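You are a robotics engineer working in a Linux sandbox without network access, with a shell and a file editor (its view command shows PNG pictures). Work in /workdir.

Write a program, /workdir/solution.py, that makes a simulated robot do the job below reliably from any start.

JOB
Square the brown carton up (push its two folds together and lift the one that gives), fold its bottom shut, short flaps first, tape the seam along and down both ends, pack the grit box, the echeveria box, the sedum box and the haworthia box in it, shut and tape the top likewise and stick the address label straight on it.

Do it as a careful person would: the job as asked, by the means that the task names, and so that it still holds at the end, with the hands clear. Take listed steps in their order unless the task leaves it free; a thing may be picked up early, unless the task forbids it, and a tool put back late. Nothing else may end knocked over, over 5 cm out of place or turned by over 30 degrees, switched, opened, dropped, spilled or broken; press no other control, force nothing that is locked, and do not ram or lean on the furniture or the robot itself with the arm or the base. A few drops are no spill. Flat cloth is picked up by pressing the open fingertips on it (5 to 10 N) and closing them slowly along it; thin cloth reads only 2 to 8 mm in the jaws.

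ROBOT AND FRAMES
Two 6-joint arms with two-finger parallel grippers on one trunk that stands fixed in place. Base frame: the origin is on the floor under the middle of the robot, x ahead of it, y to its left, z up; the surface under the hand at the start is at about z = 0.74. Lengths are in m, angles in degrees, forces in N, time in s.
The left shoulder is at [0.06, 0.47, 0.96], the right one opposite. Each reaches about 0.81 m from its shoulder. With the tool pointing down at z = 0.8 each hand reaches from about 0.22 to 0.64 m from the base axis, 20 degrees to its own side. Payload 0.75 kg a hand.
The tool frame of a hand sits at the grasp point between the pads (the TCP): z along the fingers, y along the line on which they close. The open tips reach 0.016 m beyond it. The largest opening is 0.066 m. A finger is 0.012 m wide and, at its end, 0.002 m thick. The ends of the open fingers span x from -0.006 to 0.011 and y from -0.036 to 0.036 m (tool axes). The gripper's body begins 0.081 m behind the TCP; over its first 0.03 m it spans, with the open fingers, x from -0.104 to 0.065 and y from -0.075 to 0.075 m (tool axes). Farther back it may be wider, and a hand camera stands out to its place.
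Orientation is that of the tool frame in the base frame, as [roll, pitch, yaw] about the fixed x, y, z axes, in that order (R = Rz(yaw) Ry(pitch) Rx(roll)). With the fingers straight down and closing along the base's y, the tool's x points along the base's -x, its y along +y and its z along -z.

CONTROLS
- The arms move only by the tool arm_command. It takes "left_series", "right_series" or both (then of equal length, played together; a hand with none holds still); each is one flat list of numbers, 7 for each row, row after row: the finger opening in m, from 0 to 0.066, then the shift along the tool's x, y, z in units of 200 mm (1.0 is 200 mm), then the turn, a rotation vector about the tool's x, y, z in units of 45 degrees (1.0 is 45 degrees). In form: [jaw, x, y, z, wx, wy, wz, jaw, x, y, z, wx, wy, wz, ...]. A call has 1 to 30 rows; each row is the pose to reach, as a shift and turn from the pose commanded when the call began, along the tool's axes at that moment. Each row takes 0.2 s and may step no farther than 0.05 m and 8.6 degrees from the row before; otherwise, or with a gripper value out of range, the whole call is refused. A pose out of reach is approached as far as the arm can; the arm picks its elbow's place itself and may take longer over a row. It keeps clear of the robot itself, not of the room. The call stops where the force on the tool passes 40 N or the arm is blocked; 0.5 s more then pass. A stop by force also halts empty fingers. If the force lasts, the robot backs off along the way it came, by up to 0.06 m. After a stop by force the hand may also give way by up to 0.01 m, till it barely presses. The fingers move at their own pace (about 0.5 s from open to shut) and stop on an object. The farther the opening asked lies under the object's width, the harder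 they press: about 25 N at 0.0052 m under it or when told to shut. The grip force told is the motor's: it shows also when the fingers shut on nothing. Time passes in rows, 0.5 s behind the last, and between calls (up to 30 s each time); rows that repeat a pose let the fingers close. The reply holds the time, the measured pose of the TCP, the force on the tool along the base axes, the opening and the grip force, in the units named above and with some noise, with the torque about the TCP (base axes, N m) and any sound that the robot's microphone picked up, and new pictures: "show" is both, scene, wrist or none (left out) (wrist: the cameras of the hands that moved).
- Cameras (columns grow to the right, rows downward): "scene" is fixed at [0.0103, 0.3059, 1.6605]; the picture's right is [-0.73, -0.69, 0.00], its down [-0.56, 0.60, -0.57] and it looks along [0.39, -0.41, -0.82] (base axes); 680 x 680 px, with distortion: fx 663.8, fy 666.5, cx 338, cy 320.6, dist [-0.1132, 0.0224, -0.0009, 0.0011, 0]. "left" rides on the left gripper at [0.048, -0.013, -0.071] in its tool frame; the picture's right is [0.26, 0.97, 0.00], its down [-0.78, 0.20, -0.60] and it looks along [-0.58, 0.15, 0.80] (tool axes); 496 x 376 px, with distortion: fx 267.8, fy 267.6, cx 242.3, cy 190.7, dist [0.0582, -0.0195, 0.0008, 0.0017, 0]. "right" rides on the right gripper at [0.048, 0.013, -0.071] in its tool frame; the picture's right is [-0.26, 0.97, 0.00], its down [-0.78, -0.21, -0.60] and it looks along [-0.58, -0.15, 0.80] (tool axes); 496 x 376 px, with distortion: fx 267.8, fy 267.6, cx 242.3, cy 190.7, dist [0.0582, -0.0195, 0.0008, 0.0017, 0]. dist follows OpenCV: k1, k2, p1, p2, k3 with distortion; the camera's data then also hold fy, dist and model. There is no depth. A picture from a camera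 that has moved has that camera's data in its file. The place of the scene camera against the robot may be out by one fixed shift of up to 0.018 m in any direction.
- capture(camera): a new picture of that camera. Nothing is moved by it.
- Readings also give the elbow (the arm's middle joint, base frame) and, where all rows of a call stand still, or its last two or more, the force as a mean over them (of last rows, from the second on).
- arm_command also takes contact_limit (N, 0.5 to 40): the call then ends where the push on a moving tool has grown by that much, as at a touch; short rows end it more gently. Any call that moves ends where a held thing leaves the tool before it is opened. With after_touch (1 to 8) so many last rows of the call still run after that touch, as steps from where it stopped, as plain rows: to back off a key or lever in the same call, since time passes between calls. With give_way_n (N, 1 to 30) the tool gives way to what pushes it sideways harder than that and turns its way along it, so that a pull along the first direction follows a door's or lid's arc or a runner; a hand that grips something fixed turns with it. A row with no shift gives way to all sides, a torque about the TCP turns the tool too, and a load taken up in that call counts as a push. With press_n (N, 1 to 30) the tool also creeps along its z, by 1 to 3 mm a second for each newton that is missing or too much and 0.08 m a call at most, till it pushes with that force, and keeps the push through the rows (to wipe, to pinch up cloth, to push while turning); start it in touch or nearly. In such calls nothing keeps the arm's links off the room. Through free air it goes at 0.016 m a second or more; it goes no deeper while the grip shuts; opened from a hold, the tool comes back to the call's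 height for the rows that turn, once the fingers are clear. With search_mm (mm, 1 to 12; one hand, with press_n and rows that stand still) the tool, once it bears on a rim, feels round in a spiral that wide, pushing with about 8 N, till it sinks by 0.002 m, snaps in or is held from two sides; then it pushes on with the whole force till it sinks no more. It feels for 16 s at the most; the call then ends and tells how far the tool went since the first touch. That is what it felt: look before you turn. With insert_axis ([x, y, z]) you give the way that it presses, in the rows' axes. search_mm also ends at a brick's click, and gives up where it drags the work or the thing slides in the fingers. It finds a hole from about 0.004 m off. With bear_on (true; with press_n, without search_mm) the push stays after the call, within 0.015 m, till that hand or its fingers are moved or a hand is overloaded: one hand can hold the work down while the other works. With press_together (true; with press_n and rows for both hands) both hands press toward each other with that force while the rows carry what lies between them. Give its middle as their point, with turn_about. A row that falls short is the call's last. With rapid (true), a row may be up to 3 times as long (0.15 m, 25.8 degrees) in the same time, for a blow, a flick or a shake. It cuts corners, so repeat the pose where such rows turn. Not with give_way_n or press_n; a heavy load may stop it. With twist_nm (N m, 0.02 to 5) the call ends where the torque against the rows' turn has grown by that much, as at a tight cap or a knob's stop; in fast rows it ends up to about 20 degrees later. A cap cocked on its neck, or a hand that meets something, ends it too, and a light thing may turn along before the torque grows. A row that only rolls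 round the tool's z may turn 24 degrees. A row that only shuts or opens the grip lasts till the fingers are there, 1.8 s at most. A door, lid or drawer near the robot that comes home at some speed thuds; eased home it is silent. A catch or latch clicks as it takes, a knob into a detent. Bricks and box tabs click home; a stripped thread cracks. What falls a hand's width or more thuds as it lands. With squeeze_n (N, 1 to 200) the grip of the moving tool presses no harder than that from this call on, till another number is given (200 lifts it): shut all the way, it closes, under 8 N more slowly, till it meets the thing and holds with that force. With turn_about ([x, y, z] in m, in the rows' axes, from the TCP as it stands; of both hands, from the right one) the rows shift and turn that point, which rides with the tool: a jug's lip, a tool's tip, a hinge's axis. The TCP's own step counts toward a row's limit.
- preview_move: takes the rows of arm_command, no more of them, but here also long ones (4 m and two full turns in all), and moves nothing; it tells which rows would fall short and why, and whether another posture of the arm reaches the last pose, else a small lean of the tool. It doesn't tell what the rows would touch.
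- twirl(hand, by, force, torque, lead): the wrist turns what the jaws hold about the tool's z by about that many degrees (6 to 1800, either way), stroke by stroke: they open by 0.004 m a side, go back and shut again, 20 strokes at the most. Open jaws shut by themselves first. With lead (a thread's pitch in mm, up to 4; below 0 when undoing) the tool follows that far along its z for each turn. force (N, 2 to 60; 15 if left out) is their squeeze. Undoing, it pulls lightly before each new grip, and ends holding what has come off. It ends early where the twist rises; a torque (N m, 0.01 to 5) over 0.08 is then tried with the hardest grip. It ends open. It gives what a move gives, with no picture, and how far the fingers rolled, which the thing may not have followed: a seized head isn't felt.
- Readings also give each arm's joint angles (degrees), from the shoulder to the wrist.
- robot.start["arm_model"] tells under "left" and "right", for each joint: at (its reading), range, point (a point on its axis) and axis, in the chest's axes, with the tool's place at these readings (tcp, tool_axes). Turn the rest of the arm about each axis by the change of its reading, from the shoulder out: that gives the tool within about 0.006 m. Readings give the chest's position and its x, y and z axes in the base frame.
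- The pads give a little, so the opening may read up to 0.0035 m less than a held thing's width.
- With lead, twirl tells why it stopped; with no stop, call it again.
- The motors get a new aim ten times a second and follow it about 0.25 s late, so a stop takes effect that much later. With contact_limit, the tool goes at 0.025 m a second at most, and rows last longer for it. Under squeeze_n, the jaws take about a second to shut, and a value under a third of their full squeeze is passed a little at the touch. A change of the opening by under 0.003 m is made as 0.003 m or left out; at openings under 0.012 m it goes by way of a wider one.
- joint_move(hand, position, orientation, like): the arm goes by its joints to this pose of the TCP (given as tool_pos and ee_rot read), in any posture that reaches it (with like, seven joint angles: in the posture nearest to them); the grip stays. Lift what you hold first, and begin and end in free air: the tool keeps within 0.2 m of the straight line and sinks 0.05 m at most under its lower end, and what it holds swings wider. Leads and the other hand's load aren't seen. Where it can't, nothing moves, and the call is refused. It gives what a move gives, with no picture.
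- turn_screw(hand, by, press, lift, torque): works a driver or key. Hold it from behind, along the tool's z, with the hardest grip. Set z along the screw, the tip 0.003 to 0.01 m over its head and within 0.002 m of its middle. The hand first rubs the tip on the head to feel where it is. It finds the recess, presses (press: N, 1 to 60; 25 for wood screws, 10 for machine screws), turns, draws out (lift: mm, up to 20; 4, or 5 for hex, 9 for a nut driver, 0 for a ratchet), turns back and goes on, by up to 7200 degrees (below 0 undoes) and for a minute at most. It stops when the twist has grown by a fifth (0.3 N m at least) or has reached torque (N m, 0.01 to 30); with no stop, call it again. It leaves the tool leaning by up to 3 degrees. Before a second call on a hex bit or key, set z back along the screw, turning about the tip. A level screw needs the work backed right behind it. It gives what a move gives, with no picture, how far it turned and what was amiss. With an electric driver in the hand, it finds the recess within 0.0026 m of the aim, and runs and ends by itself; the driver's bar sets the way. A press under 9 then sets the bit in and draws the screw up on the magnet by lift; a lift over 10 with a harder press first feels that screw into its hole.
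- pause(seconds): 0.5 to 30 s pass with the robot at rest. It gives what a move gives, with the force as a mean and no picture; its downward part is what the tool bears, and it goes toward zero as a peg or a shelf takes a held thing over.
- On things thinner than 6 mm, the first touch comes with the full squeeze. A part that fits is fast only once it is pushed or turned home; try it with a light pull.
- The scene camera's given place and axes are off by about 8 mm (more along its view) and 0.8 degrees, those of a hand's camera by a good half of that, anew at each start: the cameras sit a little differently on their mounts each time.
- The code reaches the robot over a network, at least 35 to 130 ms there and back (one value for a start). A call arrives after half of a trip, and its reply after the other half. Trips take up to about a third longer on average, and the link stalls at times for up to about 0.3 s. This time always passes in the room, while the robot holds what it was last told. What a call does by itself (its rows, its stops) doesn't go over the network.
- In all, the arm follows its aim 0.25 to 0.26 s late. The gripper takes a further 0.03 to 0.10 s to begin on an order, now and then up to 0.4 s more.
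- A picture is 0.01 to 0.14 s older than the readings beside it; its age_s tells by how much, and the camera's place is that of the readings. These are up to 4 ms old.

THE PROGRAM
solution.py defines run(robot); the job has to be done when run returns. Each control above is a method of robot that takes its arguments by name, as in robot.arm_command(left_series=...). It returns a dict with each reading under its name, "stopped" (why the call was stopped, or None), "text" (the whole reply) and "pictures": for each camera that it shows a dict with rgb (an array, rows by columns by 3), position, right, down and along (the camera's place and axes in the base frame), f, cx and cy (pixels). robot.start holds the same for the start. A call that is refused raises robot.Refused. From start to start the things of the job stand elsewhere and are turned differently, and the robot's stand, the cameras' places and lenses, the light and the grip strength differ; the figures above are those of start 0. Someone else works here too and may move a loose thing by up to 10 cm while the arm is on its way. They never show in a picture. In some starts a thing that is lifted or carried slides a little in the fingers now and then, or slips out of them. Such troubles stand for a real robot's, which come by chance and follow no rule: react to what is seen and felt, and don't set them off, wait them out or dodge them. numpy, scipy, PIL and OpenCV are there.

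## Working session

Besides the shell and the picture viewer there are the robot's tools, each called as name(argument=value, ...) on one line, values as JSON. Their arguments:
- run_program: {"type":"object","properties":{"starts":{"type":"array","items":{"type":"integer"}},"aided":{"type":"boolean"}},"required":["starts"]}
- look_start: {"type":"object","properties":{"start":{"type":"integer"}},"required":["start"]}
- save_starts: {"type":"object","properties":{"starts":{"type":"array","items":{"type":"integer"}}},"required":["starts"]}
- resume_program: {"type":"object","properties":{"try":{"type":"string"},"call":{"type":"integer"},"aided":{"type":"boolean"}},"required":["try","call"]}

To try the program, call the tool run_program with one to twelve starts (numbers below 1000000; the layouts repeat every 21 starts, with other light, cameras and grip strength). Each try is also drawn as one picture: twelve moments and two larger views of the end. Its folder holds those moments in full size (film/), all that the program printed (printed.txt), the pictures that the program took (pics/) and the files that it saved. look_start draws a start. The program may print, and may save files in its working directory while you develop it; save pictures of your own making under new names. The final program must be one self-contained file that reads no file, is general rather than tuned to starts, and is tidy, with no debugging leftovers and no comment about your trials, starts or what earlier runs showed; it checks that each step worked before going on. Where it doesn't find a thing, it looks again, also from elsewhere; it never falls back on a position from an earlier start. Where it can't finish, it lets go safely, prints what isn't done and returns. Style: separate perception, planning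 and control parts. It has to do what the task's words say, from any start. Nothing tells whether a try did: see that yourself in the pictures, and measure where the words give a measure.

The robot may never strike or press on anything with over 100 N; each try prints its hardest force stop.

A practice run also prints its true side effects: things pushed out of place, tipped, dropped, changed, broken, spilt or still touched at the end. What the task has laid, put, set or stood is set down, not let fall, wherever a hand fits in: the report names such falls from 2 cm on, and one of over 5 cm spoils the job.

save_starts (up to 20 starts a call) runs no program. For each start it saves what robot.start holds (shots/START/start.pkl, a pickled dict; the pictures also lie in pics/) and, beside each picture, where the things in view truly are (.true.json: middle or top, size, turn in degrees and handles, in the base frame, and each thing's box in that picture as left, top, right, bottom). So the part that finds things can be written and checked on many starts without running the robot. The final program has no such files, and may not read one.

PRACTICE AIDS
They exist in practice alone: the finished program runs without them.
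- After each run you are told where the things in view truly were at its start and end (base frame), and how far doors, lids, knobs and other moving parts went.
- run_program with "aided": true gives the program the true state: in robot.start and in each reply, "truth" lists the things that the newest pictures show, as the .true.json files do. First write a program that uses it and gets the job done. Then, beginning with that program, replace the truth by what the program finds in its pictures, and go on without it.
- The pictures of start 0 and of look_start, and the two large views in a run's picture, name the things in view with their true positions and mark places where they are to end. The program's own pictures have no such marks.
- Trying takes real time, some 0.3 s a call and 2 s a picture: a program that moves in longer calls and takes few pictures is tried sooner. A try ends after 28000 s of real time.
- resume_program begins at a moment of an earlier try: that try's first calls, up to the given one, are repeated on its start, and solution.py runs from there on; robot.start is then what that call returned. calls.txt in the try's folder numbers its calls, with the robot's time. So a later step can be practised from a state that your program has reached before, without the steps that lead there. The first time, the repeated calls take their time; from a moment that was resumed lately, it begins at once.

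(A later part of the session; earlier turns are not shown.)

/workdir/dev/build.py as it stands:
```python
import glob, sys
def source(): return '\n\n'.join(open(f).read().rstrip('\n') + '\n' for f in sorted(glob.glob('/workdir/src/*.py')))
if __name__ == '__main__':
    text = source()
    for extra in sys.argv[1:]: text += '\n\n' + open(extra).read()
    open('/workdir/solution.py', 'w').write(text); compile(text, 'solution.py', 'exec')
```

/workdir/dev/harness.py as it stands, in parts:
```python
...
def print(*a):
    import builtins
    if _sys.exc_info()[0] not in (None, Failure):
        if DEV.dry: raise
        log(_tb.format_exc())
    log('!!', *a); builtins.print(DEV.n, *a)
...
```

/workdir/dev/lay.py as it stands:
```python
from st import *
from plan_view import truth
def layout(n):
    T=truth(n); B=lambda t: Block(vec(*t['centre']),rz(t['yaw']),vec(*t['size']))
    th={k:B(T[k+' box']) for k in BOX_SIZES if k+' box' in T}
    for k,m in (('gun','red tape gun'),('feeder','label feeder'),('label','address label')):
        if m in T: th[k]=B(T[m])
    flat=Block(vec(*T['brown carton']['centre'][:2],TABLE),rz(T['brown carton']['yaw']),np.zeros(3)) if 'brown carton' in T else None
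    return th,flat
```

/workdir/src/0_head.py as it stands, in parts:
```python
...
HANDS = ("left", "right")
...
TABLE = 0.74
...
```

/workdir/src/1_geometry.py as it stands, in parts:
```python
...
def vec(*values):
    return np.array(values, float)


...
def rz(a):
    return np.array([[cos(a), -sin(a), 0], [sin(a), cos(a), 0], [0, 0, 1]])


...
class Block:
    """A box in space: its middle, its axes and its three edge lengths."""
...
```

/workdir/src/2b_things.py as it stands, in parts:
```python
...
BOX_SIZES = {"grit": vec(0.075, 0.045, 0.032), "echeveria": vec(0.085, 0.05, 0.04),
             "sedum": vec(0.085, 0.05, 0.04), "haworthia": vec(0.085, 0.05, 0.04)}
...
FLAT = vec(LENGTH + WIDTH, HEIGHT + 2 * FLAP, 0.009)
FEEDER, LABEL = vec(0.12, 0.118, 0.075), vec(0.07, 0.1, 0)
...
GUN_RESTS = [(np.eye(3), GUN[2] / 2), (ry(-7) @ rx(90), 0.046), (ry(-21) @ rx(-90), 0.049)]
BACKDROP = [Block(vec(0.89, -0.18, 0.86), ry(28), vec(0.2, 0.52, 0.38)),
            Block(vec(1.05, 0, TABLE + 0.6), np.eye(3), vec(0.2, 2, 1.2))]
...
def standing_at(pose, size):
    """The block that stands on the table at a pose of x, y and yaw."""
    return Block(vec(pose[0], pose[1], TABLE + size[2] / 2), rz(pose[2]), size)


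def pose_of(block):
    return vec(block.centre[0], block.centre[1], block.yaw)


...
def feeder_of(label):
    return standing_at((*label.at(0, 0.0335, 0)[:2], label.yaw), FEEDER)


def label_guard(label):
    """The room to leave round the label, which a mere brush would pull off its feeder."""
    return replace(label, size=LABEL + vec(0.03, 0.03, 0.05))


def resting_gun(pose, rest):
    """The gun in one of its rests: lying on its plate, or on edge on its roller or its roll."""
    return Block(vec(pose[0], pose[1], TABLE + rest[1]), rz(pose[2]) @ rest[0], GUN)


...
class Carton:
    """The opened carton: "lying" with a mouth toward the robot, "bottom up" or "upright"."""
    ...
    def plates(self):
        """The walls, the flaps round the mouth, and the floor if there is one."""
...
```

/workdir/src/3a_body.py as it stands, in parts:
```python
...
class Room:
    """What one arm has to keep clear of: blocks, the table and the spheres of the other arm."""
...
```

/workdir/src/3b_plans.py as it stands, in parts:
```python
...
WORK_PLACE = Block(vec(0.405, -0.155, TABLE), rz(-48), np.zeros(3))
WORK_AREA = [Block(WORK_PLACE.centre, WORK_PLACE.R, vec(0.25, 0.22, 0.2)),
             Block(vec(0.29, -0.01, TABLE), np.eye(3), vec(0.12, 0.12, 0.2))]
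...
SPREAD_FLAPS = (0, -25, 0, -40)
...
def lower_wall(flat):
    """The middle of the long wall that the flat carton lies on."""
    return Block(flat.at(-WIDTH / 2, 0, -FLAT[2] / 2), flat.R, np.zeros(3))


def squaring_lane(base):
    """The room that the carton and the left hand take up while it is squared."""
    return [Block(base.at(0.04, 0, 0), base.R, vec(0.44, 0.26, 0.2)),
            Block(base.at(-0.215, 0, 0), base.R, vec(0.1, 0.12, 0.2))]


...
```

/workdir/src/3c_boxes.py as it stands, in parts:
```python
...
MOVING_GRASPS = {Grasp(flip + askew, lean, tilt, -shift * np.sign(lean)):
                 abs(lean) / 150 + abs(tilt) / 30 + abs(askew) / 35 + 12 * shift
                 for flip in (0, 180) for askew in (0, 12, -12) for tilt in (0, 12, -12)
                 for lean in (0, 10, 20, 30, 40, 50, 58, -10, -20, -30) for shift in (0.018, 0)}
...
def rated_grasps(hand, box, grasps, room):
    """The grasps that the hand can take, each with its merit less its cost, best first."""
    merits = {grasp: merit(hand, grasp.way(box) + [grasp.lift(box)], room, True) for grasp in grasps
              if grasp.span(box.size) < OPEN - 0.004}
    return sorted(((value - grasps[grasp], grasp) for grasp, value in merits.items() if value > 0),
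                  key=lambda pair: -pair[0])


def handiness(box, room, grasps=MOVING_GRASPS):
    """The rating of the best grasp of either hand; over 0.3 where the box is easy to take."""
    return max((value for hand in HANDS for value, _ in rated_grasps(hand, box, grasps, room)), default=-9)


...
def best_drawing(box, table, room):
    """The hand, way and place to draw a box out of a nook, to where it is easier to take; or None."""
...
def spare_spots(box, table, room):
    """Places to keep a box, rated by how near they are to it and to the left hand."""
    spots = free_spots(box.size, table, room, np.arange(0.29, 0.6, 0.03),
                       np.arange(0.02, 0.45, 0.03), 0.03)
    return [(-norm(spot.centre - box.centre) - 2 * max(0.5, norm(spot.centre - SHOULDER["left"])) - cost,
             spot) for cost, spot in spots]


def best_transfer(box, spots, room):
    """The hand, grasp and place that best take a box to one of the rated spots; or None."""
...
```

```bash
cd /workdir; cat tmp/cs.sh; cat tmp/pv.py; ls runs/090_start97/ runs/090_start97/film; wc -l runs/090_start97/calls.txt; head -5 runs/090_start97/calls.txt; cat runs/090_start97/printed.txt | head
```

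```text
#!/bin/sh
# cs RUN t0 t1 : compact call string of a plain run
awk -v a=$2 -v b=$3 '$2>a && $2<b {printf "%s", substr($4,1,1); if ($1%10==0) printf " %s/%d ", $1, $2}' /workdir/runs/$1/calls.txt; echo
"""pv.py RUN cols scale name... : raw pictures of a plain run"""
import sys, glob, cv2, numpy as np
d = glob.glob('/workdir/runs/%s*' % sys.argv[1])[0]; cols, sc = int(sys.argv[2]), float(sys.argv[3]); ims = []
for n in sys.argv[4:]:
    f = glob.glob(d + '/pics/%03d_*.png' % int(n))[0]; im = cv2.imread(f)
    s = sc * 376 / im.shape[0]; im = cv2.resize(im, None, fx=s, fy=s, interpolation=cv2.INTER_AREA if s < 1 else cv2.INTER_CUBIC)
    cv2.putText(im, f.split('/')[-1][:-4], (4, 14), 0, 0.5, (0, 255, 255), 1); ims.append(im)
H = max(i.shape[0] for i in ims); W = max(i.shape[1] for i in ims); M = np.zeros(((len(ims) + cols - 1) // cols * H, cols * W, 3), np.uint8)
for k, im in enumerate(ims): M[k // cols * H:k // cols * H + im.shape[0], k % cols * W:k % cols * W + im.shape[1]] = im
cv2.imwrite('/workdir/tmp/m.png', M)
runs/090_start97/:
calls.txt
film
film.png
pics
printed.txt
solution.py

runs/090_start97/film:
00_0s.png
01_1578s.png
02_1936s.png
03_2174s.png
04_2291s.png
05_2411s.png
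06_2535s.png
07_2595s.png
08_2656s.png
09_2715s.png
10_2773s.png
11_2825s.png
2183 runs/090_start97/calls.txt
1 1.4 s joint_move
2 2.8 s joint_move
3 4.1 s joint_move
4 5.3 s joint_move
5 6.6 s joint_move
Could not pack the grit box: the grit box could not be packed.
Could not pack the grit box: a move was stopped: stopped in row 6 (left hand): the held thing left the tool; the commanded pose is now the measured one.
Could not pack the grit box: the grit box could not be packed.
Could not pack the grit box: the grit box could not be packed.
Could not pack the grit box: the grit box could not be packed.
Could not pack the grit box: the grit box could not be packed.
Not done: pack the grit box; pack the echeveria box; pack the sedum box; pack the haworthia box; see where the carton stands; fold the short top flaps; shut and tape the top; stick the label on; see the tape gun home; take the hands away.
```

View /workdir/runs/090_start97/film.png

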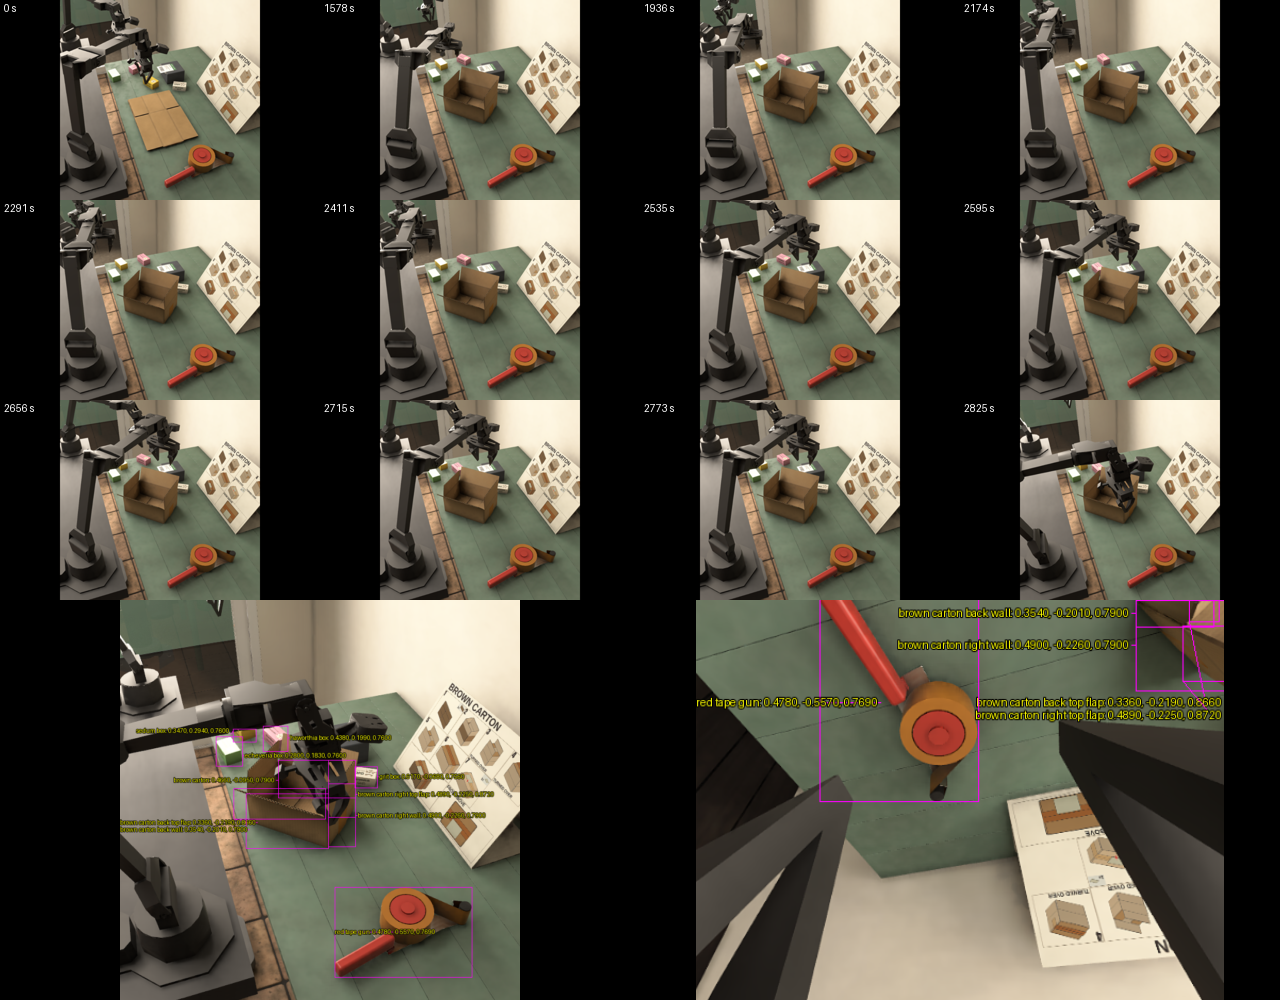

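```bash
cd /workdir; sh tmp/cs.sh 090_start97 100 800; ls runs/090_start97/pics | sed -n 1,400p | tr '\n' ' ' | cut -c1-3000
```

```text
jpccjjpcc 110/107 jjjjjpccjj 120/118 jjjjjjpcjj 130/130 pcjpcjjjjp 140/140 cjpcjjpcjj 150/149 pcajjjpcaa 160/192 aajjpcjjpc 170/203 cjjjjpcapc 180/215 aajjaaaajj 190/233 jjjpcccaaa 200/245 jpcjjpccjj 210/255 jajjjpcaaa 220/270 jjjpcajjpc 230/280 cajajjpccc 240/292 aaaaaaaajj 250/316 pcajjpccaj 260/328 jajjpcccaa 270/338 aaaaajjjap 280/381 aaajjpcajp 290/398 ccjjajjpcc 300/408 aaaaaajjjp 310/430 cajjjpccaj 320/442 ajjjpcccaa 330/455 paajpcajjj 340/480 pccajjjjpc 350/493 ccaaaaaaaj 360/513 jaaaaaajjj 370/534 jaaajjpccc 380/545 ajjjjpcaaa 390/562 aapccaaaaa 400/591 aaaaaaaaaa 410/626 aaaaaaaaaa 420/651 ajjpcajjjj 430/663 pccjjjpcaj 440/674 jjajpcccaa 450/689 jjjjpcajjj 460/702 jpccjjjajj 470/716 jjpcccaaaa 480/732 aaaaajjjpc 490/751 ajjjjpccaj 500/763 jajjjjpccc 510/775 aaaaaaaapa 520/793 ajjpca
000_left.json 000_left.png 000_right.json 000_right.png 000_scene.json 000_scene.png 010_left.json 010_left.png 011_scene.json 011_scene.png 014_left.json 014_left.png 015_scene.json 015_scene.png 018_left.json 018_left.png 019_scene.json 019_scene.png 023_left.json 023_left.png 024_scene.json 024_scene.png 028_left.json 028_left.png 029_scene.json 029_scene.png 033_left.json 033_left.png 034_scene.json 034_scene.png 043_left.json 043_left.png 044_scene.json 044_scene.png 050_left.json 050_left.png 051_scene.json 051_scene.png 059_left.json 059_left.png 060_scene.json 060_scene.png 074_right.json 074_right.png 075_scene.json 075_scene.png 078_right.json 078_right.png 079_scene.json 079_scene.png 085_right.json 085_right.png 086_scene.json 086_scene.png 092_right.json 092_right.png 093_scene.json 093_scene.png 1002_left.json 1002_left.png 1016_left.json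 1016_left.png 1019_right.json 1019_right.png 1020_scene.json 1020_scene.png 1023_left.json 1023_left.png 1027_right.json 1027_right.png 1028_scene.json 1028_scene.png 102_right.json 102_right.png 1033_left.json 1033_left.png 1036_right.json 1036_right.png 1037_scene.json 1037_scene.png 103_scene.json 103_scene.png 1040_left.json 1040_left.png 1043_right.json 1043_right.png 1044_scene.json 1044_scene.png 1047_left.json 1047_left.png 1050_right.json 1050_right.png 1051_scene.json 1051_scene.png 1058_left.json 1058_left.png 1061_left.json 1061_left.png 1071_left.json 1071_left.png 1075_right.json 1075_right.png 1076_scene.json 1076_scene.png 1081_left.json 1081_left.png 1084_right.json 1084_right.png 1085_scene.json 1085_scene.png 1088_left.json 1088_left.png 108_right.json 108_right.png 1091_right.json 1091_right.png 1092_scene.json 1092_scene.png 1095_left.json 1095_left.png 1098_right.json 1098_right.png 1099_scene.json 1099_scene.png 1106_left.json 1106_left.png 1109_left.json 1109_left.png 110_scene.json 110_scene.png 1119_left.json 1119_left.png 1123_right.json 1123_right.png 1124_scene.json 1124_scene.png 1129_left.json 1129_left.png 1132_right.json 1132_right.png 1133_scene.json 1133_scene.png 1136_left.json 1136_left.png 1139_right.json 1139_right.png 1140_scene.json 1140_scene.png 1143_left.json 1143_left.png 1146_right.json 1146_right.png 1147_scene.json 1147_scene.png 114_right.json 114_right.png 1154_left.json 1154_left.png 1157_left.json 1157_left.png 115_scene.json 115_scene.png 1168_left.json 1168_left.png 1172_right.json 1172_right.png 1173_scene.json 1173_scene.png 1178_left.json 1178_left.png 1181_right.json 1181_right.png 1182_scene.json 1182_scene.png 1185_left.json 1185_left.png 1188_right.json 1188_right.png 1189_scene.json 1189_scene.png 1192_left.json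 1192_left.png 1195_right.json 1195_right.png 1196_scene.json 1196_scene.png 119_right.json 119_right.png 1203_left.json 1203_left.png 1206_left.json 1206_left.png 120_scene.json 120_scene.png 1216_left.json 1216_left.png 1220_right.json 1220_right.png 1221_scene.json 1221_scene.png 1226_left.json 1226_left.png 1229_right.json 122
```

```bash
cd /workdir; cat src/3a_body.py; sed -n 1,110p src/3b_plans.py
```

```text
# ----------------------------------------------------------------------------
# Planning: the robot's shape, clearances and postures
# ----------------------------------------------------------------------------

def finger_points(jaw, side, depths=(0, 0.015, 0.035, 0.055, 0.075, 0.095)):
    """Points on the edges of one wedge-shaped finger, in the tool's axes."""
    return np.array([(0.0025 + sx * (0.006 + 0.305 * min(d, 0.075)),
                      side * (jaw / 2 + across), TIP - d)
                     for d in depths for sx in (-1, 1)
                     for across in (0.07 * d, 0.002 + 0.384 * min(d, 0.08))])


RAIL = grid_points((-0.035, 0.015), np.linspace(-0.072, 0.072, 7), (-0.081, -0.115))
HOUSING = np.array([(x, y, z) for x, z in ((-0.064, -0.113), (-0.083, -0.104), (-0.102, -0.095),
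                                           (-0.118, -0.122), (-0.08, -0.145))
                    for y in (-0.022, 0, 0.022)])
LENS = grid_points((0.04, 0.066), (-0.024, 0.024), (-0.078, -0.1))


PLATFORM = Block(vec(-0.12, 0, 0.8), np.eye(3), vec(0.6, 1.24, 0.066))
SHOULDER_LIFT = vec(0, 1, 0, 0, 0, 0)
SWEEP = np.radians(vec(0.55, 0.55, 0.45, 0.18, 0.22, 0.08))


@lru_cache
def gripper_points(jaw):
    return np.vstack([finger_points(jaw, -1), finger_points(jaw, 1), RAIL, HOUSING, LENS])


def body_spheres(hand, q, jaw, cargo=np.zeros((0, 3))):
    """Centres and radii of spheres that outline an arm, its gripper and what that holds."""
    tcp, R, elbow, wrist = forward(hand, q)
    hard = np.vstack([gripper_points(round(jaw, 3)), cargo])
    links = np.vstack([np.linspace(tcp - 0.135 * R[:, 2], wrist, 3),
                       np.linspace(wrist, elbow, 8)[1:],
                       np.linspace(elbow, SHOULDER[hand], 6)[1:-1]])
    return (np.vstack([tcp + hard @ R.T, links]),
            np.r_[np.zeros(len(hard)), np.full(len(links), 0.04)])


class Room:
    """What one arm has to keep clear of: blocks, the table and the spheres of the other arm."""

    def __init__(self, blocks, spheres=None):
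        blocks = [PLATFORM, *blocks]
        self.centres = np.array([block.centre for block in blocks])[:, None]
        self.axes = np.array([block.R for block in blocks])
        self.halves = np.array([block.size for block in blocks])[:, None] / 2
        self.spheres = spheres

    def gap(self, points, radii, table=True):
        d = np.abs((points - self.centres) @ self.axes) - self.halves
        gaps = (np.linalg.norm(np.maximum(d, 0), axis=-1) + np.minimum(d.max(-1), 0)).min(0)
        if table:
            gaps = np.minimum(gaps, points[:, 2] - TABLE)
        if self.spheres is not None:
            gaps = np.minimum(gaps, (cdist(points, self.spheres[0]) - self.spheres[1]).min(1) - 0.015)
        return float((gaps - radii).min())


def follow(hand, goals, first):
    """Joint angles along the goals, from those of the first; None if the arm cannot follow."""
    path = [first]
    for goal in goals[1:]:
        if path[-1] is None:
            return None
        path.append(inverse_near(hand, goal.p, goal.R, path[-1]))
    return None if path[-1] is None else np.array(path)


def ease(path):
    """How comfortable a joint path is: degrees left to the limits and to the straight wrist."""
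    if path is None:
        return -math.inf
    return min(min(joint_margin(q) for q in path) - 5, np.abs(path[:, 4]).min() - 6)


def drawn_in(hand, goal):
    """The goal, brought a little nearer where it lies just beyond the arm's length."""
    out = goal.p - goal.R[:, 2] * HAND - SHOULDER[hand]
    excess = np.clip(norm(out) - FULL_STRETCH, 0, 0.008 if goal.push.any() else 0.025)
    return replace(goal, p=goal.p - excess * unit(out))


def posture_for(hand, way):
    """The joint angles to begin the way in; None if the arm cannot follow it."""
    q, comfort = best_posture(hand, [drawn_in(hand, goal) for goal in way])
    return q if comfort > -9 else None


def are_in_reach(ways):
    return all(posture_for(hand, way) is not None for hand, way in ways.items())


def best_posture(hand, goals):
    """The first joint angles of the easier way to follow the goals, and its ease."""
    paths = [follow(hand, densified(goals), inverse(hand, goals[0].p, goals[0].R, flipped))
             for flipped in (False, True)]
    path = max(paths, key=lambda path: min(ease(path), 20))
    return (None if path is None else path[0]), ease(path)


def merit(hand, way, room, spaced=False):
    """How well the arm follows the goals clear of the room: 1 at best, under 0 if it cannot.
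    Goals that are `spaced` closely enough are checked without those between them."""
    best = -math.inf
    for flipped in (False, True):
        first = inverse(hand, way[0].p, way[0].R, flipped)
        if best < 1 and joint_margin(first) > 5:
            path = follow(hand, way if spaced else densified(way), first)
            if ease(path) > max(0, 10 * best):
                gap = min(room.gap(*body_spheres(hand, q, way[0].jaw)) for q in path)
                best = max(best, min(1, ease(path) / 10, (gap - 0.003) / 0.012))
    return best


def steps_between(a, b, shift, turn):
    return max(1, math.ceil(norm(b.p - a.p) / shift - 1e-6),
               math.ceil(norm(turn_of(a.R.T @ b.R)) / turn - 1e-6))


def between(a, b, count):
    """`count` evenly spaced goals from just after a up to b."""
    turn = turn_of(a.R.T @ b.R)
    return [Goal(a.p + (b.p - a.p) * t, a.R @ turned(turn * t), b.jaw,
                 a.push + (b.push - a.push) * t, a.twist + (b.twist - a.twist) * t)
            for t in np.arange(1, count + 1) / count]


def densified(goals, shift=0.03, turn=10):
    out = [goals[0]]
    for a, b in zip(goals, goals[1:]):
        out += between(a, b, steps_between(a, b, shift, turn))
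    return out


def joint_way(hand, postures, jaw):
    """Goals along straight lines between joint postures."""
    path = postures[:1]
    for a, b in zip(postures, postures[1:]):
        path += list(np.linspace(a, b, 2 + int(np.abs((b - a) * SWEEP).sum() / 0.045))[1:])
    return [Goal(*forward(hand, q)[:2], jaw) for q in path]


def find_way(start, end, gap, margin=0.025):
    """Joint angles that lead from start to end in straight legs, with `gap(q)` over the margin
    but for the ends; None if none are found. Two random trees grow toward each other."""
    ends = [(q, gap(q) - 0.002) for q in (start, end)]
    rng = np.random.default_rng(0)

    def is_free(a, b):
        for q in np.linspace(a, b, 2 + int(np.abs((b - a) * SWEEP).sum() / 0.02))[:0:-1]:
            if gap(q) < min(margin, *(g + 0.1 * np.abs((q - e) * SWEEP).sum() for e, g in ends)):
                return False
        return True

    def grow(tree, target):
        nodes = np.array([branch[-1] for branch in tree])
        branch = tree[int(np.abs((nodes - target) * SWEEP).sum(1).argmin())]
        for q in np.linspace(branch[-1], target,
                             2 + int(np.abs((target - branch[-1]) * SWEEP).sum() / 0.12))[1:]:
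            if not is_free(branch[-1], q):
                return branch, False
            branch = branch + [q]
            tree.append(branch)
        return branch, True

    if is_free(start, end):
        return [end]
    for first, last in sorted(itertools.product((0, 8, 16, 24), repeat=2), key=sum)[1:]:
        way = [start, start - first * SHOULDER_LIFT, end - last * SHOULDER_LIFT, end]
        if all(map(is_free, way, way[1:])):
            return [b for a, b in zip(way, way[1:]) if (a != b).any()]
    trees = [[[start]], [[end]]]
    for attempt in range(400):
        k = attempt % 2
        target = (start + (end - start) * rng.random() - 15 * SHOULDER_LIFT
                  + rng.normal(size=6) * vec(15, 20, 20, 20, 20, 20) * (1 + attempt / 150))
        mine, _ = grow(trees[k], np.clip(target, JOINT_LOW + 6, JOINT_HIGH - 6))
        other, met = grow(trees[1 - k], mine[-1])
        if met:
            way, legs = (mine + other[-2::-1])[::1 - 2 * k], []
            while len(way) > 1:
                way = way[next((i for i in range(len(way) - 1, 1, -1)
                                if abs(way[i][4]) > 5 and is_free(way[0], way[i])), 1):]
                legs.append(way[0])
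            return legs
    return None


def stops_between(start, end, stride):
    """Joint angles that divide a leg, clear of the straight wrist if that can be done."""
    least = 1 + int(np.abs((end - start) * SWEEP).sum() / stride)
    return max((np.linspace(start, end, 1 + count)[1:] for count in range(least, least + 3)),
               key=lambda stops: min(8, np.abs(stops[:, 4]).min()))


def hide_robot(view, q, jaw):
    """Mark the pixels of a view that the arms cover."""
    covered = np.zeros(view.free.shape, np.uint8)

    def cover(points):
        local = (points - view.p) @ view.R.T
        shown = local[:, 2] > np.maximum(0.004, 0.62 * np.hypot(local[:, 0], local[:, 1]))
        if shown.sum() > 2:
            cv2.fillConvexPoly(covered, cv2.convexHull(view.project(points[shown]).astype(int)), 1)

    ball = unit(grid_points((-1, 0.01, 1), (-1, 0.01, 1), (-1, 0.01, 1)))
    for hand in HANDS:
        tcp, R, elbow, wrist = forward(hand, q[hand])
        parts = []
        for side in (-1, 1):
            edges = finger_points(jaw[hand], side, np.linspace(0, 0.095, 20)).reshape(-1, 4, 3)
            parts.append(np.linspace(edges[:, :, None], edges[:, None], 8).reshape(-1, 3))
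        if hand != view.name:
            parts += [RAIL, HOUSING, LENS]
            for a, b, radius in ((tcp - 0.125 * R[:, 2], wrist, 0.045), (wrist, elbow, 0.045),
                                 (elbow, SHOULDER[hand], 0.055)):
                cover((np.linspace(a, b, 6)[:, None] + radius * ball).reshape(-1, 3))
        for part in parts:
            cover(tcp + part @ R.T)
    view.free &= cv2.dilate(covered, np.ones((7, 7) if view.name == "scene" else (15, 15))) == 0
# ----------------------------------------------------------------------------
# Planning: the hands' ways through each step
# ----------------------------------------------------------------------------

SURVEY = {
    "left": [(50, 40, 60, -20, 110, 45), (50, 35, 65, -25, 45, 90), (50, 30, 85, -75, 25, 30),
             (70, -5, 115, -55, 65, -45), (75, 25, 95, -70, 90, -115), (35, 25, 65, -15, 95, -95),
             (-15, -20, 150, -110, -70, -155), (50, -15, 140, 0, 20, 90),
             (55, 35, 70, 140, -45, 95)],
    "right": [(65, 35, 55, -10, 90, 0), (60, 45, 55, -60, 85, 30), (35, 45, 65, 70, 60, 50),
              (60, 40, 55, 120, -75, 50), (25, -10, 145, 145, 20, -20), (-20, 15, 95, 75, 75, 0),
              (20, 5, 105, -15, 25, 5), (65, 0, 125, -125, 20, -70), (40, 40, 55, -145, -55, 140)]}
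OVERVIEWS = [("right", 0.46, -0.22, 20, 60, 0.38), ("right", 0.5, -0.48, 45, 55, 0.36),
             ("right", 0.46, -0.55, -10, 65, 0.35), ("left", 0.46, -0.1, -45, 50, 0.42),
             ("left", 0.5, 0.14, -25, 65, 0.36), ("left", 0.38, 0.28, -15, 70, 0.36)]
PARKED = {"left": vec(-5, -20, 105, 0, 85, -5), "right": vec(-5, -20, 105, 0, 85, -5)}
WORK_PLACE = Block(vec(0.405, -0.155, TABLE), rz(-48), np.zeros(3))
WORK_AREA = [Block(WORK_PLACE.centre, WORK_PLACE.R, vec(0.25, 0.22, 0.2)),
             Block(vec(0.29, -0.01, TABLE), np.eye(3), vec(0.12, 0.12, 0.2))]
GUN_CENTRE, GUN_WEIGHT, GUN_GIVE = vec(0.03, 0, 0), 3.8, 6.3
SPREAD_FLAPS = (0, -25, 0, -40)
END = {"left": -1, "right": 1}


def viewpoint(target, azimuth, dip, distance, off=46):
    """A pose that shows the target to the hand's camera, `off` the line of the fingers."""
    R = aim(azimuth, 90 - off - dip)
    return Goal(target - distance * aim(azimuth, 90 - dip)[:, 2] - R @ vec(0.048, 0, -0.071),
                R, OPEN)


def best_viewpoint(hand, target, aside, room):
    """A pose from which the hand sees the target against the table; None if there is none."""
    toward = heading(target - SHOULDER[hand])
    goals = (viewpoint(target, toward + SIDE[hand] * (aside + turn), dip, distance, 24)
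             for turn in (0, 20, -25) for dip in (55, 45, 65, 35) for distance in (0.42, 0.35))
    return next((goal for goal in goals if merit(hand, [goal], room) >= 1), None)


def easiest(hand, ways):
    return max(ways, key=lambda way: best_posture(hand, [drawn_in(hand, goal) for goal in way])[1])


def goals_of(legs, hand):
    """A motion is a list of legs; each holds a speed and the goals of the hands that move."""
    return [goal for leg in legs for goal in leg.get(hand, [])]


def lower_wall(flat):
    """The middle of the long wall that the flat carton lies on."""
    return Block(flat.at(-WIDTH / 2, 0, -FLAT[2] / 2), flat.R, np.zeros(3))


def squaring_lane(base):
    """The room that the carton and the left hand take up while it is squared."""
    return [Block(base.at(0.04, 0, 0), base.R, vec(0.44, 0.26, 0.2)),
            Block(base.at(-0.215, 0, 0), base.R, vec(0.1, 0.12, 0.2))]


def slide_track(flat, place):
    return [standing_at(pose, FLAT) for pose in np.linspace(pose_of(flat), pose_of(place), 4)[1:]]


def clash(blocks, others, margin):
    return any(block.distance(other.lattice(0.02)).min() < margin
               for block in blocks for other in others)


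def squaring_place(flat, fixtures, boxes, effort):
    """The flat carton's best place for squaring: in both hands' reach, clear of the fixtures,
    near to where it lies, and with few boxes to be put aside. None if there is none.
    Any shift at all has to be worth the `effort`, a length."""
    def cost(place):
        x, y, yaw = pose_of(lower_wall(place))
        shift = norm(place.centre - flat.centre) + abs(place.yaw - flat.yaw) / 700
        awkward = max(0, abs(x - 0.425) - 0.02) + max(0, abs(y + 0.15) - 0.04)
        awkward += max(0, abs(yaw + 80) - 12) / 500
        return (shift + effort * (shift > 0) + 5 * awkward
                + 0.05 * sum(clash(squaring_lane(lower_wall(place)), [box], 0) for box in boxes))

    def is_clear(place):
        base, room = lower_wall(place), Room(fixtures)
        leaning = Carton("lying", pose_of(base) - 0.075 * base.R[:, 0], 45).plates()
        return (not clash(slide_track(flat, place), fixtures, 0.004 * (place is not flat))
                and not clash(leaning + [standing_at(pose_of(base), vec(0.27, FLAT[1], 0.15))],
                              fixtures, 0.004)
                and all(merit(hand, [goal.shifted(0.016 * UP) for goal in way], room, True) > 0.5
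                        for hand, way in (("left", [fold_stop(base, angle=angle) for angle in (0, 90)]),
                                          ("right", [fold_pusher(base, 0.278, 0, 0)]))))

    def is_roomy(place):
        """Whether it will do even if the slide falls a finger's width short."""
        back = pose_of(flat) - pose_of(place)
        back *= 0.014 / max(0.014, norm(back[:2]) + abs(back[2]) / 400)
        return is_clear(place) and (place is flat or is_clear(standing_at(pose_of(place) + back, FLAT)))

    places = [standing_at((*(vec(x, y, 0) + rz(yaw)[:, 0] * WIDTH / 2)[:2], yaw), FLAT)
              for x, y, yaw in grid_points(np.arange(0.405, 0.47, 0.015),
                                           np.arange(-0.2, -0.07, 0.015), range(-98, -59, 6))]
    places = sorted([flat] + places, key=cost)
    return next(itertools.chain(filter(is_roomy, places), filter(is_clear, places)), None)


def sliding_ways(flat, place, room):
    """The open fingertips pressing on the flat carton and drawing it to its place.
    It takes both hands to turn it; the right one alone does where the left one has no room."""
    def way(along, across, turn, lean):
        def on(block, force, rise=0.0):
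            return touch_goal(block.at(along, across, 0.002 + rise), UP, aim(block.yaw + turn, lean),
                              force, OPEN)
```

```bash
cd /workdir; ./py tmp/pv.py 090_start97 4 0.85 152 159 166 170 171 177 180 195 196 197 202 206 207 217 225 229 230 231 236 237 238 252 256 257 2>&1 | tail -3; ls runs/090_start97/pics | grep png | sort -n | sed -n 35,90p | tr '\n' ' '
```

```text
    f = glob.glob(d + '/pics/%03d_*.png' % int(n))[0]; im = cv2.imread(f)
        ~~~~~~~~~~~~~~~~~~~~~~~~~~~~~~~~~~~~~~~~~~^^^
IndexError: list index out of range
115_scene.png 119_right.png 120_scene.png 128_right.png 129_scene.png 140_right.png 145_right.png 148_right.png 155_left.png 158_left.png 163_left.png 167_scene.png 174_left.png 183_left.png 188_right.png 189_scene.png 195_left.png 199_left.png 215_left.png 216_right.png 217_scene.png 223_left.png 228_right.png 229_scene.png 238_right.png 247_left.png 253_right.png 254_scene.png 261_left.png 262_right.png 263_scene.png 276_left.png 281_right.png 282_scene.png 290_left.png 291_right.png 292_scene.png 313_left.png 317_right.png 318_scene.png 325_right.png 326_scene.png 338_left.png 344_right.png 345_scene.png 353_left.png 354_right.png 355_scene.png 364_left.png 370_right.png 371_scene.png 378_left.png 379_right.png 380_scene.png 407_right.png 408_scene.png 
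```

```bash
cd /workdir; ./py tmp/pv.py 090_start97 4 0.85 167 174 183 188 189 195 199 215 216 217 223 229 238 247 254 263; sed -n 156,265p runs/090_start97/calls.txt | awk '{printf "%s:%s:%s ", $1,$2,substr($4,1,3)}'
```

```text
156:184.9:joi 157:186.0:pau 158:186.1:cap 159:188.3:arm 160:192.3:arm 161:194.1:arm 162:195.6:arm 163:196.8:joi 164:197.9:joi 165:199.0:pau 166:199.2:cap 167:200.6:joi 168:202.1:joi 169:203.2:pau 170:203.3:cap 171:203.5:cap 172:207.0:joi 173:208.4:joi 174:209.7:joi 175:211.0:joi 176:212.2:pau 177:212.3:cap 178:214.5:arm 179:215.6:pau 180:215.7:cap 181:219.5:arm 182:221.3:arm 183:222.8:joi 184:224.2:joi 185:225.2:arm 186:227.7:arm 187:229.3:arm 188:230.9:arm 189:232.4:joi 190:233.6:joi 191:234.8:joi 192:236.0:joi 193:237.2:joi 194:238.3:pau 195:238.4:cap 196:238.6:cap 197:238.7:cap 198:240.9:arm 199:243.3:arm 200:245.0:arm 201:246.5:joi 202:247.6:pau 203:247.7:cap 204:249.1:joi 205:250.3:joi 206:251.5:pau 207:251.6:cap 208:251.7:cap 209:254.1:joi 210:255.4:joi 211:256.6:joi 212:258.0:arm 213:259.4:joi 214:260.6:joi 215:261.9:joi 216:263.0:pau 217:263.1:cap 218:265.1:arm 219:268.1:arm 220:270.0:arm 221:271.1:joi 222:272.3:joi 223:273.4:joi 224:274.5:pau 225:274.7:cap 226:276.2:arm 227:277.7:joi 228:279.1:joi 229:280.2:pau 230:280.4:cap 231:280.5:cap 232:285.5:arm 233:287.0:joi 234:288.4:arm 235:289.7:joi 236:291.0:joi 237:292.1:pau 238:292.2:cap 239:292.4:cap 240:292.5:cap 241:294.8:arm 242:296.2:arm 243:299.1:arm 244:303.6:arm 245:306.6:arm 246:309.2:arm 247:312.2:arm 248:313.7:arm 249:314.9:joi 250:316.1:joi 251:317.3:pau 252:317.4:cap 253:318.8:arm 254:320.1:joi 255:321.3:joi 256:322.4:pau 257:322.5:cap 258:322.6:cap 259:327.2:arm 260:328.5:joi 261:329.7:joi 262:331.1:arm 263:332.4:joi 264:333.6:joi 265:334.7:pau 
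```

View /workdir/tmp/m.png

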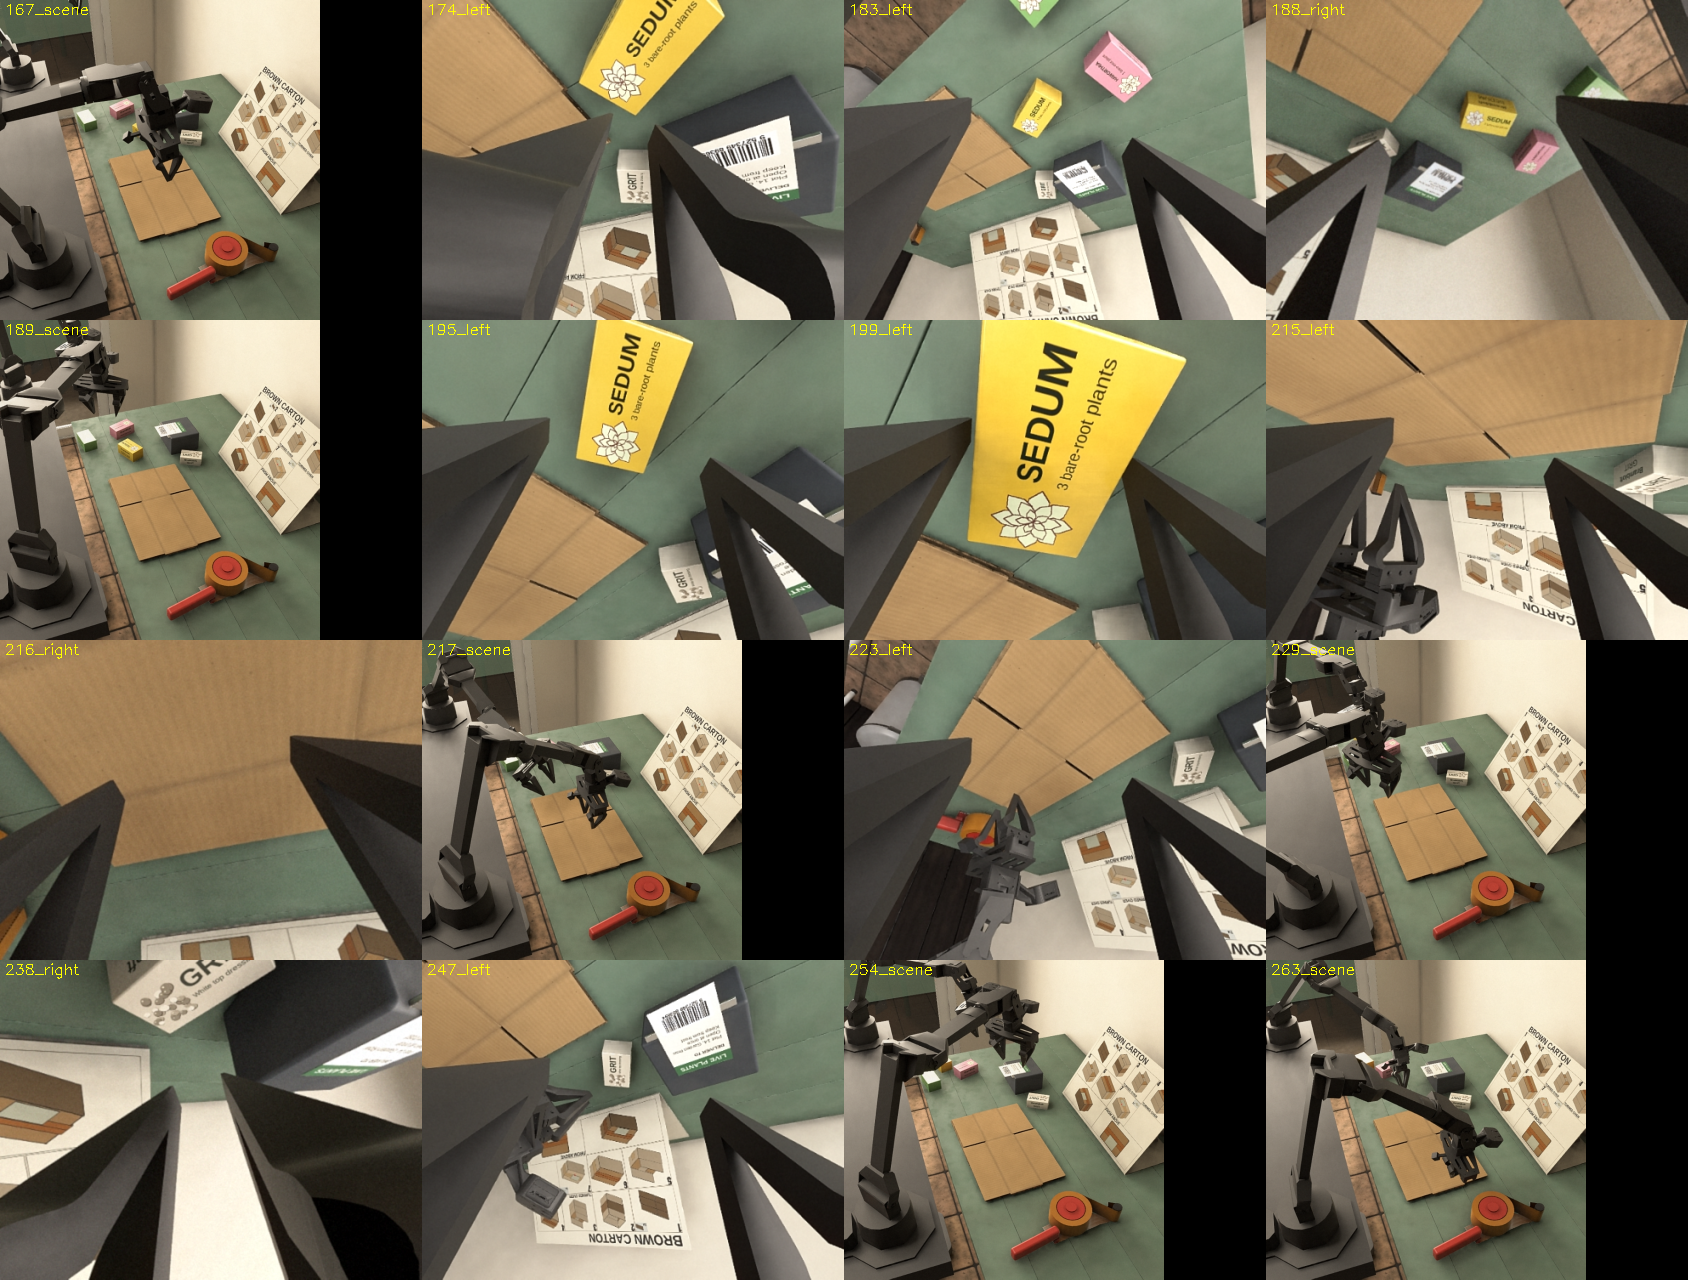

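```bash
cd /workdir; cat tmp/nk.py; cat dev/lib.py; cat > tmp/n2.py <<'E'
from lib import *
import time
table = Block(vec(0.245 + 0.35, -0.15, TABLE - 0.5), np.eye(3), vec(0.7, 1.2, 1))
label = Block(vec(0.578, 0.07, 0.815), rz(-90), LABEL)
gun = resting_gun((0.478, -0.557, 12), GUN_RESTS[0])
others = [standing_at(p, BOX_SIZES['sedum']) for p in ((0.28, 0.183, 100), (0.347, 0.294, 105), (0.427, 0.211, -160))]
flat = standing_at((0.43, -0.235, -88), FLAT)
later = Carton("upright", pose_of(WORK_PLACE), 0, SPREAD_FLAPS).plates()
base = BACKDROP + [label_guard(label), label, feeder_of(label), gun]
for pose in ((0.615, -0.047, 151), (0.617, -0.068, 148)):
    box = standing_at(pose, BOX_SIZES['grit'])
    room = Room(base + others + [flat]); fixed = Room(base + later)
    print(pose, 'now', handiness(box, room), 'later', handiness(box, fixed))
    for h in HANDS: print(h, rated_grasps(h, box, MOVING_GRASPS, room)[:3])
    t = time.time(); r = best_drawing(box, table, room); print('draw', r and (r[0], pose_of(r[2]), r[1][0].R[:, 2]), time.time() - t)
    area = WORK_AREA + squaring_lane(lower_wall(flat))
    t = time.time(); r = best_transfer(box, spare_spots(box, table, Room(base + others + area + later)), room); print('transfer', r and (r[0], r[1], pose_of(r[2])), time.time() - t)
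E
./py tmp/n2.py
```

```text
from lib import *
import lay, time, sys
later = Carton("upright", pose_of(WORK_PLACE), 0, SPREAD_FLAPS).plates()
table = Block(vec(0.62, -0.2, 0.24), np.eye(3), vec(0.7, 1.2, 1))
flat = standing_at((*(vec(0.425, -0.15, 0) + rz(-80)[:, 0] * WIDTH / 2)[:2], -80), FLAT)
B = lambda b: Block(b.centre, b.R, b.size)
rng = np.random.default_rng(int(sys.argv[1])); from collections import Counter; C = Counter()
for n in range(20):
    th, _ = lay.layout(n)
    if 'label' not in th: continue
    lab = Block(th['label'].centre, th['label'].R, LABEL)
    fixed = BACKDROP + [feeder_of(lab), label_guard(lab)]
    for name in BOX_SIZES:
        if name not in th or th[name].centre[0] < 0.44: continue
        for k in range(3):
            p = pose_of(th[name])
            if k:
                for _ in range(50):
                    q = p + np.r_[rng.uniform(0.06, 0.1) * rz(rng.uniform(0, 360))[:2, 0], 0]
                    if Room(fixed[:-1] + [flat]).gap(standing_at(q, BOX_SIZES[name]).lattice(0.01), 0, False) > 0.002 and table.distance(vec(*q[:2], 0.5)) < -0.02: break
                p = q
            box = standing_at(p, BOX_SIZES[name]); hl = handiness(box, Room(fixed + later))
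            C['all'] += 1
            if hl >= 0.3 or clash(later, [box], 0): continue
            out = []
            for tag, extra in (('flat', [flat]), ('open', later)):
                room = Room(fixed + extra); h = handiness(box, room); t = time.time()
                d = best_drawing(box, table, room) if h < 0.1 else None
                s = 'grasp' if h >= 0.1 else 'draw' if d else 'poor' if h > -9 else 'NONE'; C[tag, s] += 1
                out.append('%s %5.2f %s %s' % (tag, h, s, '%s %s %.1fs' % (d[0][0], np.round(d[2].centre[:2] - box.centre[:2], 2), time.time() - t) if d else ''))
            print(n, name[:4], k, np.round(p, 2), '|', ' | '.join(out), flush=True)
print(C)
import sys; sys.path.insert(0, '/workdir/dev')
import build as _b
exec(compile(_b.source(), 'all_src', 'exec'))
np.set_printoptions(precision=4, suppress=True, linewidth=190)
(0.615, -0.047, 151) now -9 later -9
left []
right []
draw ('right', array([  0.6325,  -0.0773, 151.    ]), array([ 0.5624,  0.4286, -0.7071])) 0.18266820907592773
transfer None 0.3999660015106201
(0.617, -0.068, 148) now -9 later -9
left []
right []
draw None 0.21831226348876953
transfer None 0.36097145080566406
```

```bash
cd /workdir; cat > tmp/n3.py <<'E'
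exec(open('/workdir/tmp/n2.py').read().split('for pose in')[0])
room = Room(base + others + [flat])
for yaw in (150, 120, 90, 60, 30, 0):
    print('yaw', yaw, 'x:', np.arange(0.53, 0.68, 0.02))
    for y in np.arange(-0.04, -0.36, -0.04):
        print('%.2f' % y, ' '.join('%5.2f' % max(-1, handiness(standing_at((x, y, yaw), BOX_SIZES['grit']), Room(base))) for x in np.arange(0.53, 0.68, 0.02)))
E
./py tmp/n3.py
```

```text
yaw 150 x: [0.53 0.55 0.57 0.59 0.61 0.63 0.65 0.67]
-0.04 -0.42 -0.90 -1.00 -1.00 -1.00 -1.00 -1.00 -1.00
-0.08  0.25  0.14 -0.18 -0.47 -0.85 -1.00 -1.00 -1.00
-0.12  0.68  0.32  0.14  0.02 -0.28 -0.60 -0.98 -1.00
-0.16  0.89  0.78  0.62  0.31  0.07 -0.09 -0.43 -0.79
-0.20  1.00  0.98  0.88  0.75  0.47  0.19 -0.05 -0.34
-0.24  1.00  1.00  0.98  0.88  0.77  0.59  0.26 -0.06
-0.28  1.00  1.00  1.00  0.89  0.88  0.77  0.62  0.28
-0.32  1.00  1.00  1.00  1.00  0.88  0.78  0.74  0.57
yaw 120 x: [0.53 0.55 0.57 0.59 0.61 0.63 0.65 0.67]
-0.04 -0.32 -0.83 -1.00 -1.00 -1.00 -1.00 -1.00 -1.00
-0.08  0.25 -0.04 -0.62 -1.00 -1.00 -1.00 -1.00 -1.00
-0.12  0.25  0.25  0.18 -0.39 -1.00 -1.00 -1.00 -1.00
-0.16  0.89  0.41  0.25  0.25 -0.24 -1.00 -1.00 -1.00
-0.20  1.00  0.98  0.50  0.25  0.25 -0.22 -1.00 -1.00
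-0.24  1.00  1.00  0.98  0.47  0.25  0.25 -0.27 -0.94
-0.28  1.00  1.00  1.00  0.89  0.43  0.25  0.14 -0.37
-0.32  1.00  1.00  1.00  1.00  0.82  0.37  0.25  0.02
yaw 90 x: [0.53 0.55 0.57 0.59 0.61 0.63 0.65 0.67]
-0.04  0.29 -0.00 -0.22 -0.62 -0.94 -1.00 -1.00 -1.00
-0.08  0.65  0.33  0.08 -0.11 -0.55 -0.88 -1.00 -1.00
-0.12  0.77  0.65  0.35  0.08 -0.09 -0.51 -0.91 -1.00
-0.16  0.89  0.85  0.65  0.31  0.06 -0.16 -0.56 -1.00
-0.20  1.00  0.98  0.85  0.60  0.29  0.05 -0.33 -0.69
-0.24  1.00  1.00  0.98  0.77  0.42  0.19  0.02 -0.43
-0.28  1.00  1.00  1.00  0.89  0.65  0.26  0.14 -0.26
-0.32  1.00  1.00  1.00  1.00  0.83  0.35  0.25 -0.01
yaw 60 x: [0.53 0.55 0.57 0.59 0.61 0.63 0.65 0.67]
-0.04  0.65  0.65  0.44  0.26  0.03 -0.23 -0.62 -1.00
-0.08  0.77  0.74  0.65  0.44  0.28  0.06 -0.22 -0.57
-0.12  0.88  0.77  0.77  0.65  0.50  0.28  0.06 -0.29
-0.16  0.89  0.88  0.77  0.77  0.65  0.47  0.28 -0.05
-0.20  1.00  0.98  0.88  0.77  0.77  0.65  0.44  0.13
-0.24  1.00  1.00  0.98  0.88  0.77  0.74  0.62  0.28
-0.28  1.00  1.00  1.00  0.89  0.88  0.77  0.65  0.41
-0.32  1.00  1.00  1.00  1.00  0.88  0.77  0.71  0.45
yaw 30 x: [0.53 0.55 0.57 0.59 0.61 0.63 0.65 0.67]
-0.04  0.65  0.45  0.44  0.28  0.12 -0.03 -0.23 -0.59
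-0.08  0.65  0.62  0.47  0.45  0.29  0.28  0.06 -0.22
-0.12  0.81  0.74  0.62  0.62  0.45  0.44  0.28  0.06
-0.16  0.89  0.81  0.81  0.62  0.62  0.45  0.45  0.28
-0.20  1.00  0.98  0.81  0.81  0.62  0.62  0.45  0.45
-0.24  1.00  1.00  0.98  0.81  0.81  0.62  0.62  0.47
-0.28  1.00  1.00  1.00  0.89  0.81  0.76  0.65  0.65
-0.32  1.00  1.00  1.00  1.00  0.81  0.81  0.77  0.76
yaw 0 x: [0.53 0.55 0.57 0.59 0.61 0.63 0.65 0.67]
-0.04  0.23  0.02 -0.10 -0.36 -0.62 -0.73 -1.00 -1.00
-0.08  0.77  0.65  0.46  0.28  0.06 -0.22 -0.43 -0.72
-0.12  0.88  0.77  0.72  0.65  0.44  0.26  0.01 -0.28
-0.16  0.89  0.88  0.77  0.77  0.65  0.55  0.29  0.12
-0.20  1.00  0.98  0.88  0.82  0.77  0.65  0.64  0.38
-0.24  1.00  1.00  0.98  0.88  0.82  0.77  0.65  0.64
-0.28  1.00  1.00  1.00  0.89  0.88  0.77  0.77  0.65
-0.32  1.00  1.00  1.00  1.00  0.81  0.81  0.77  0.73
```

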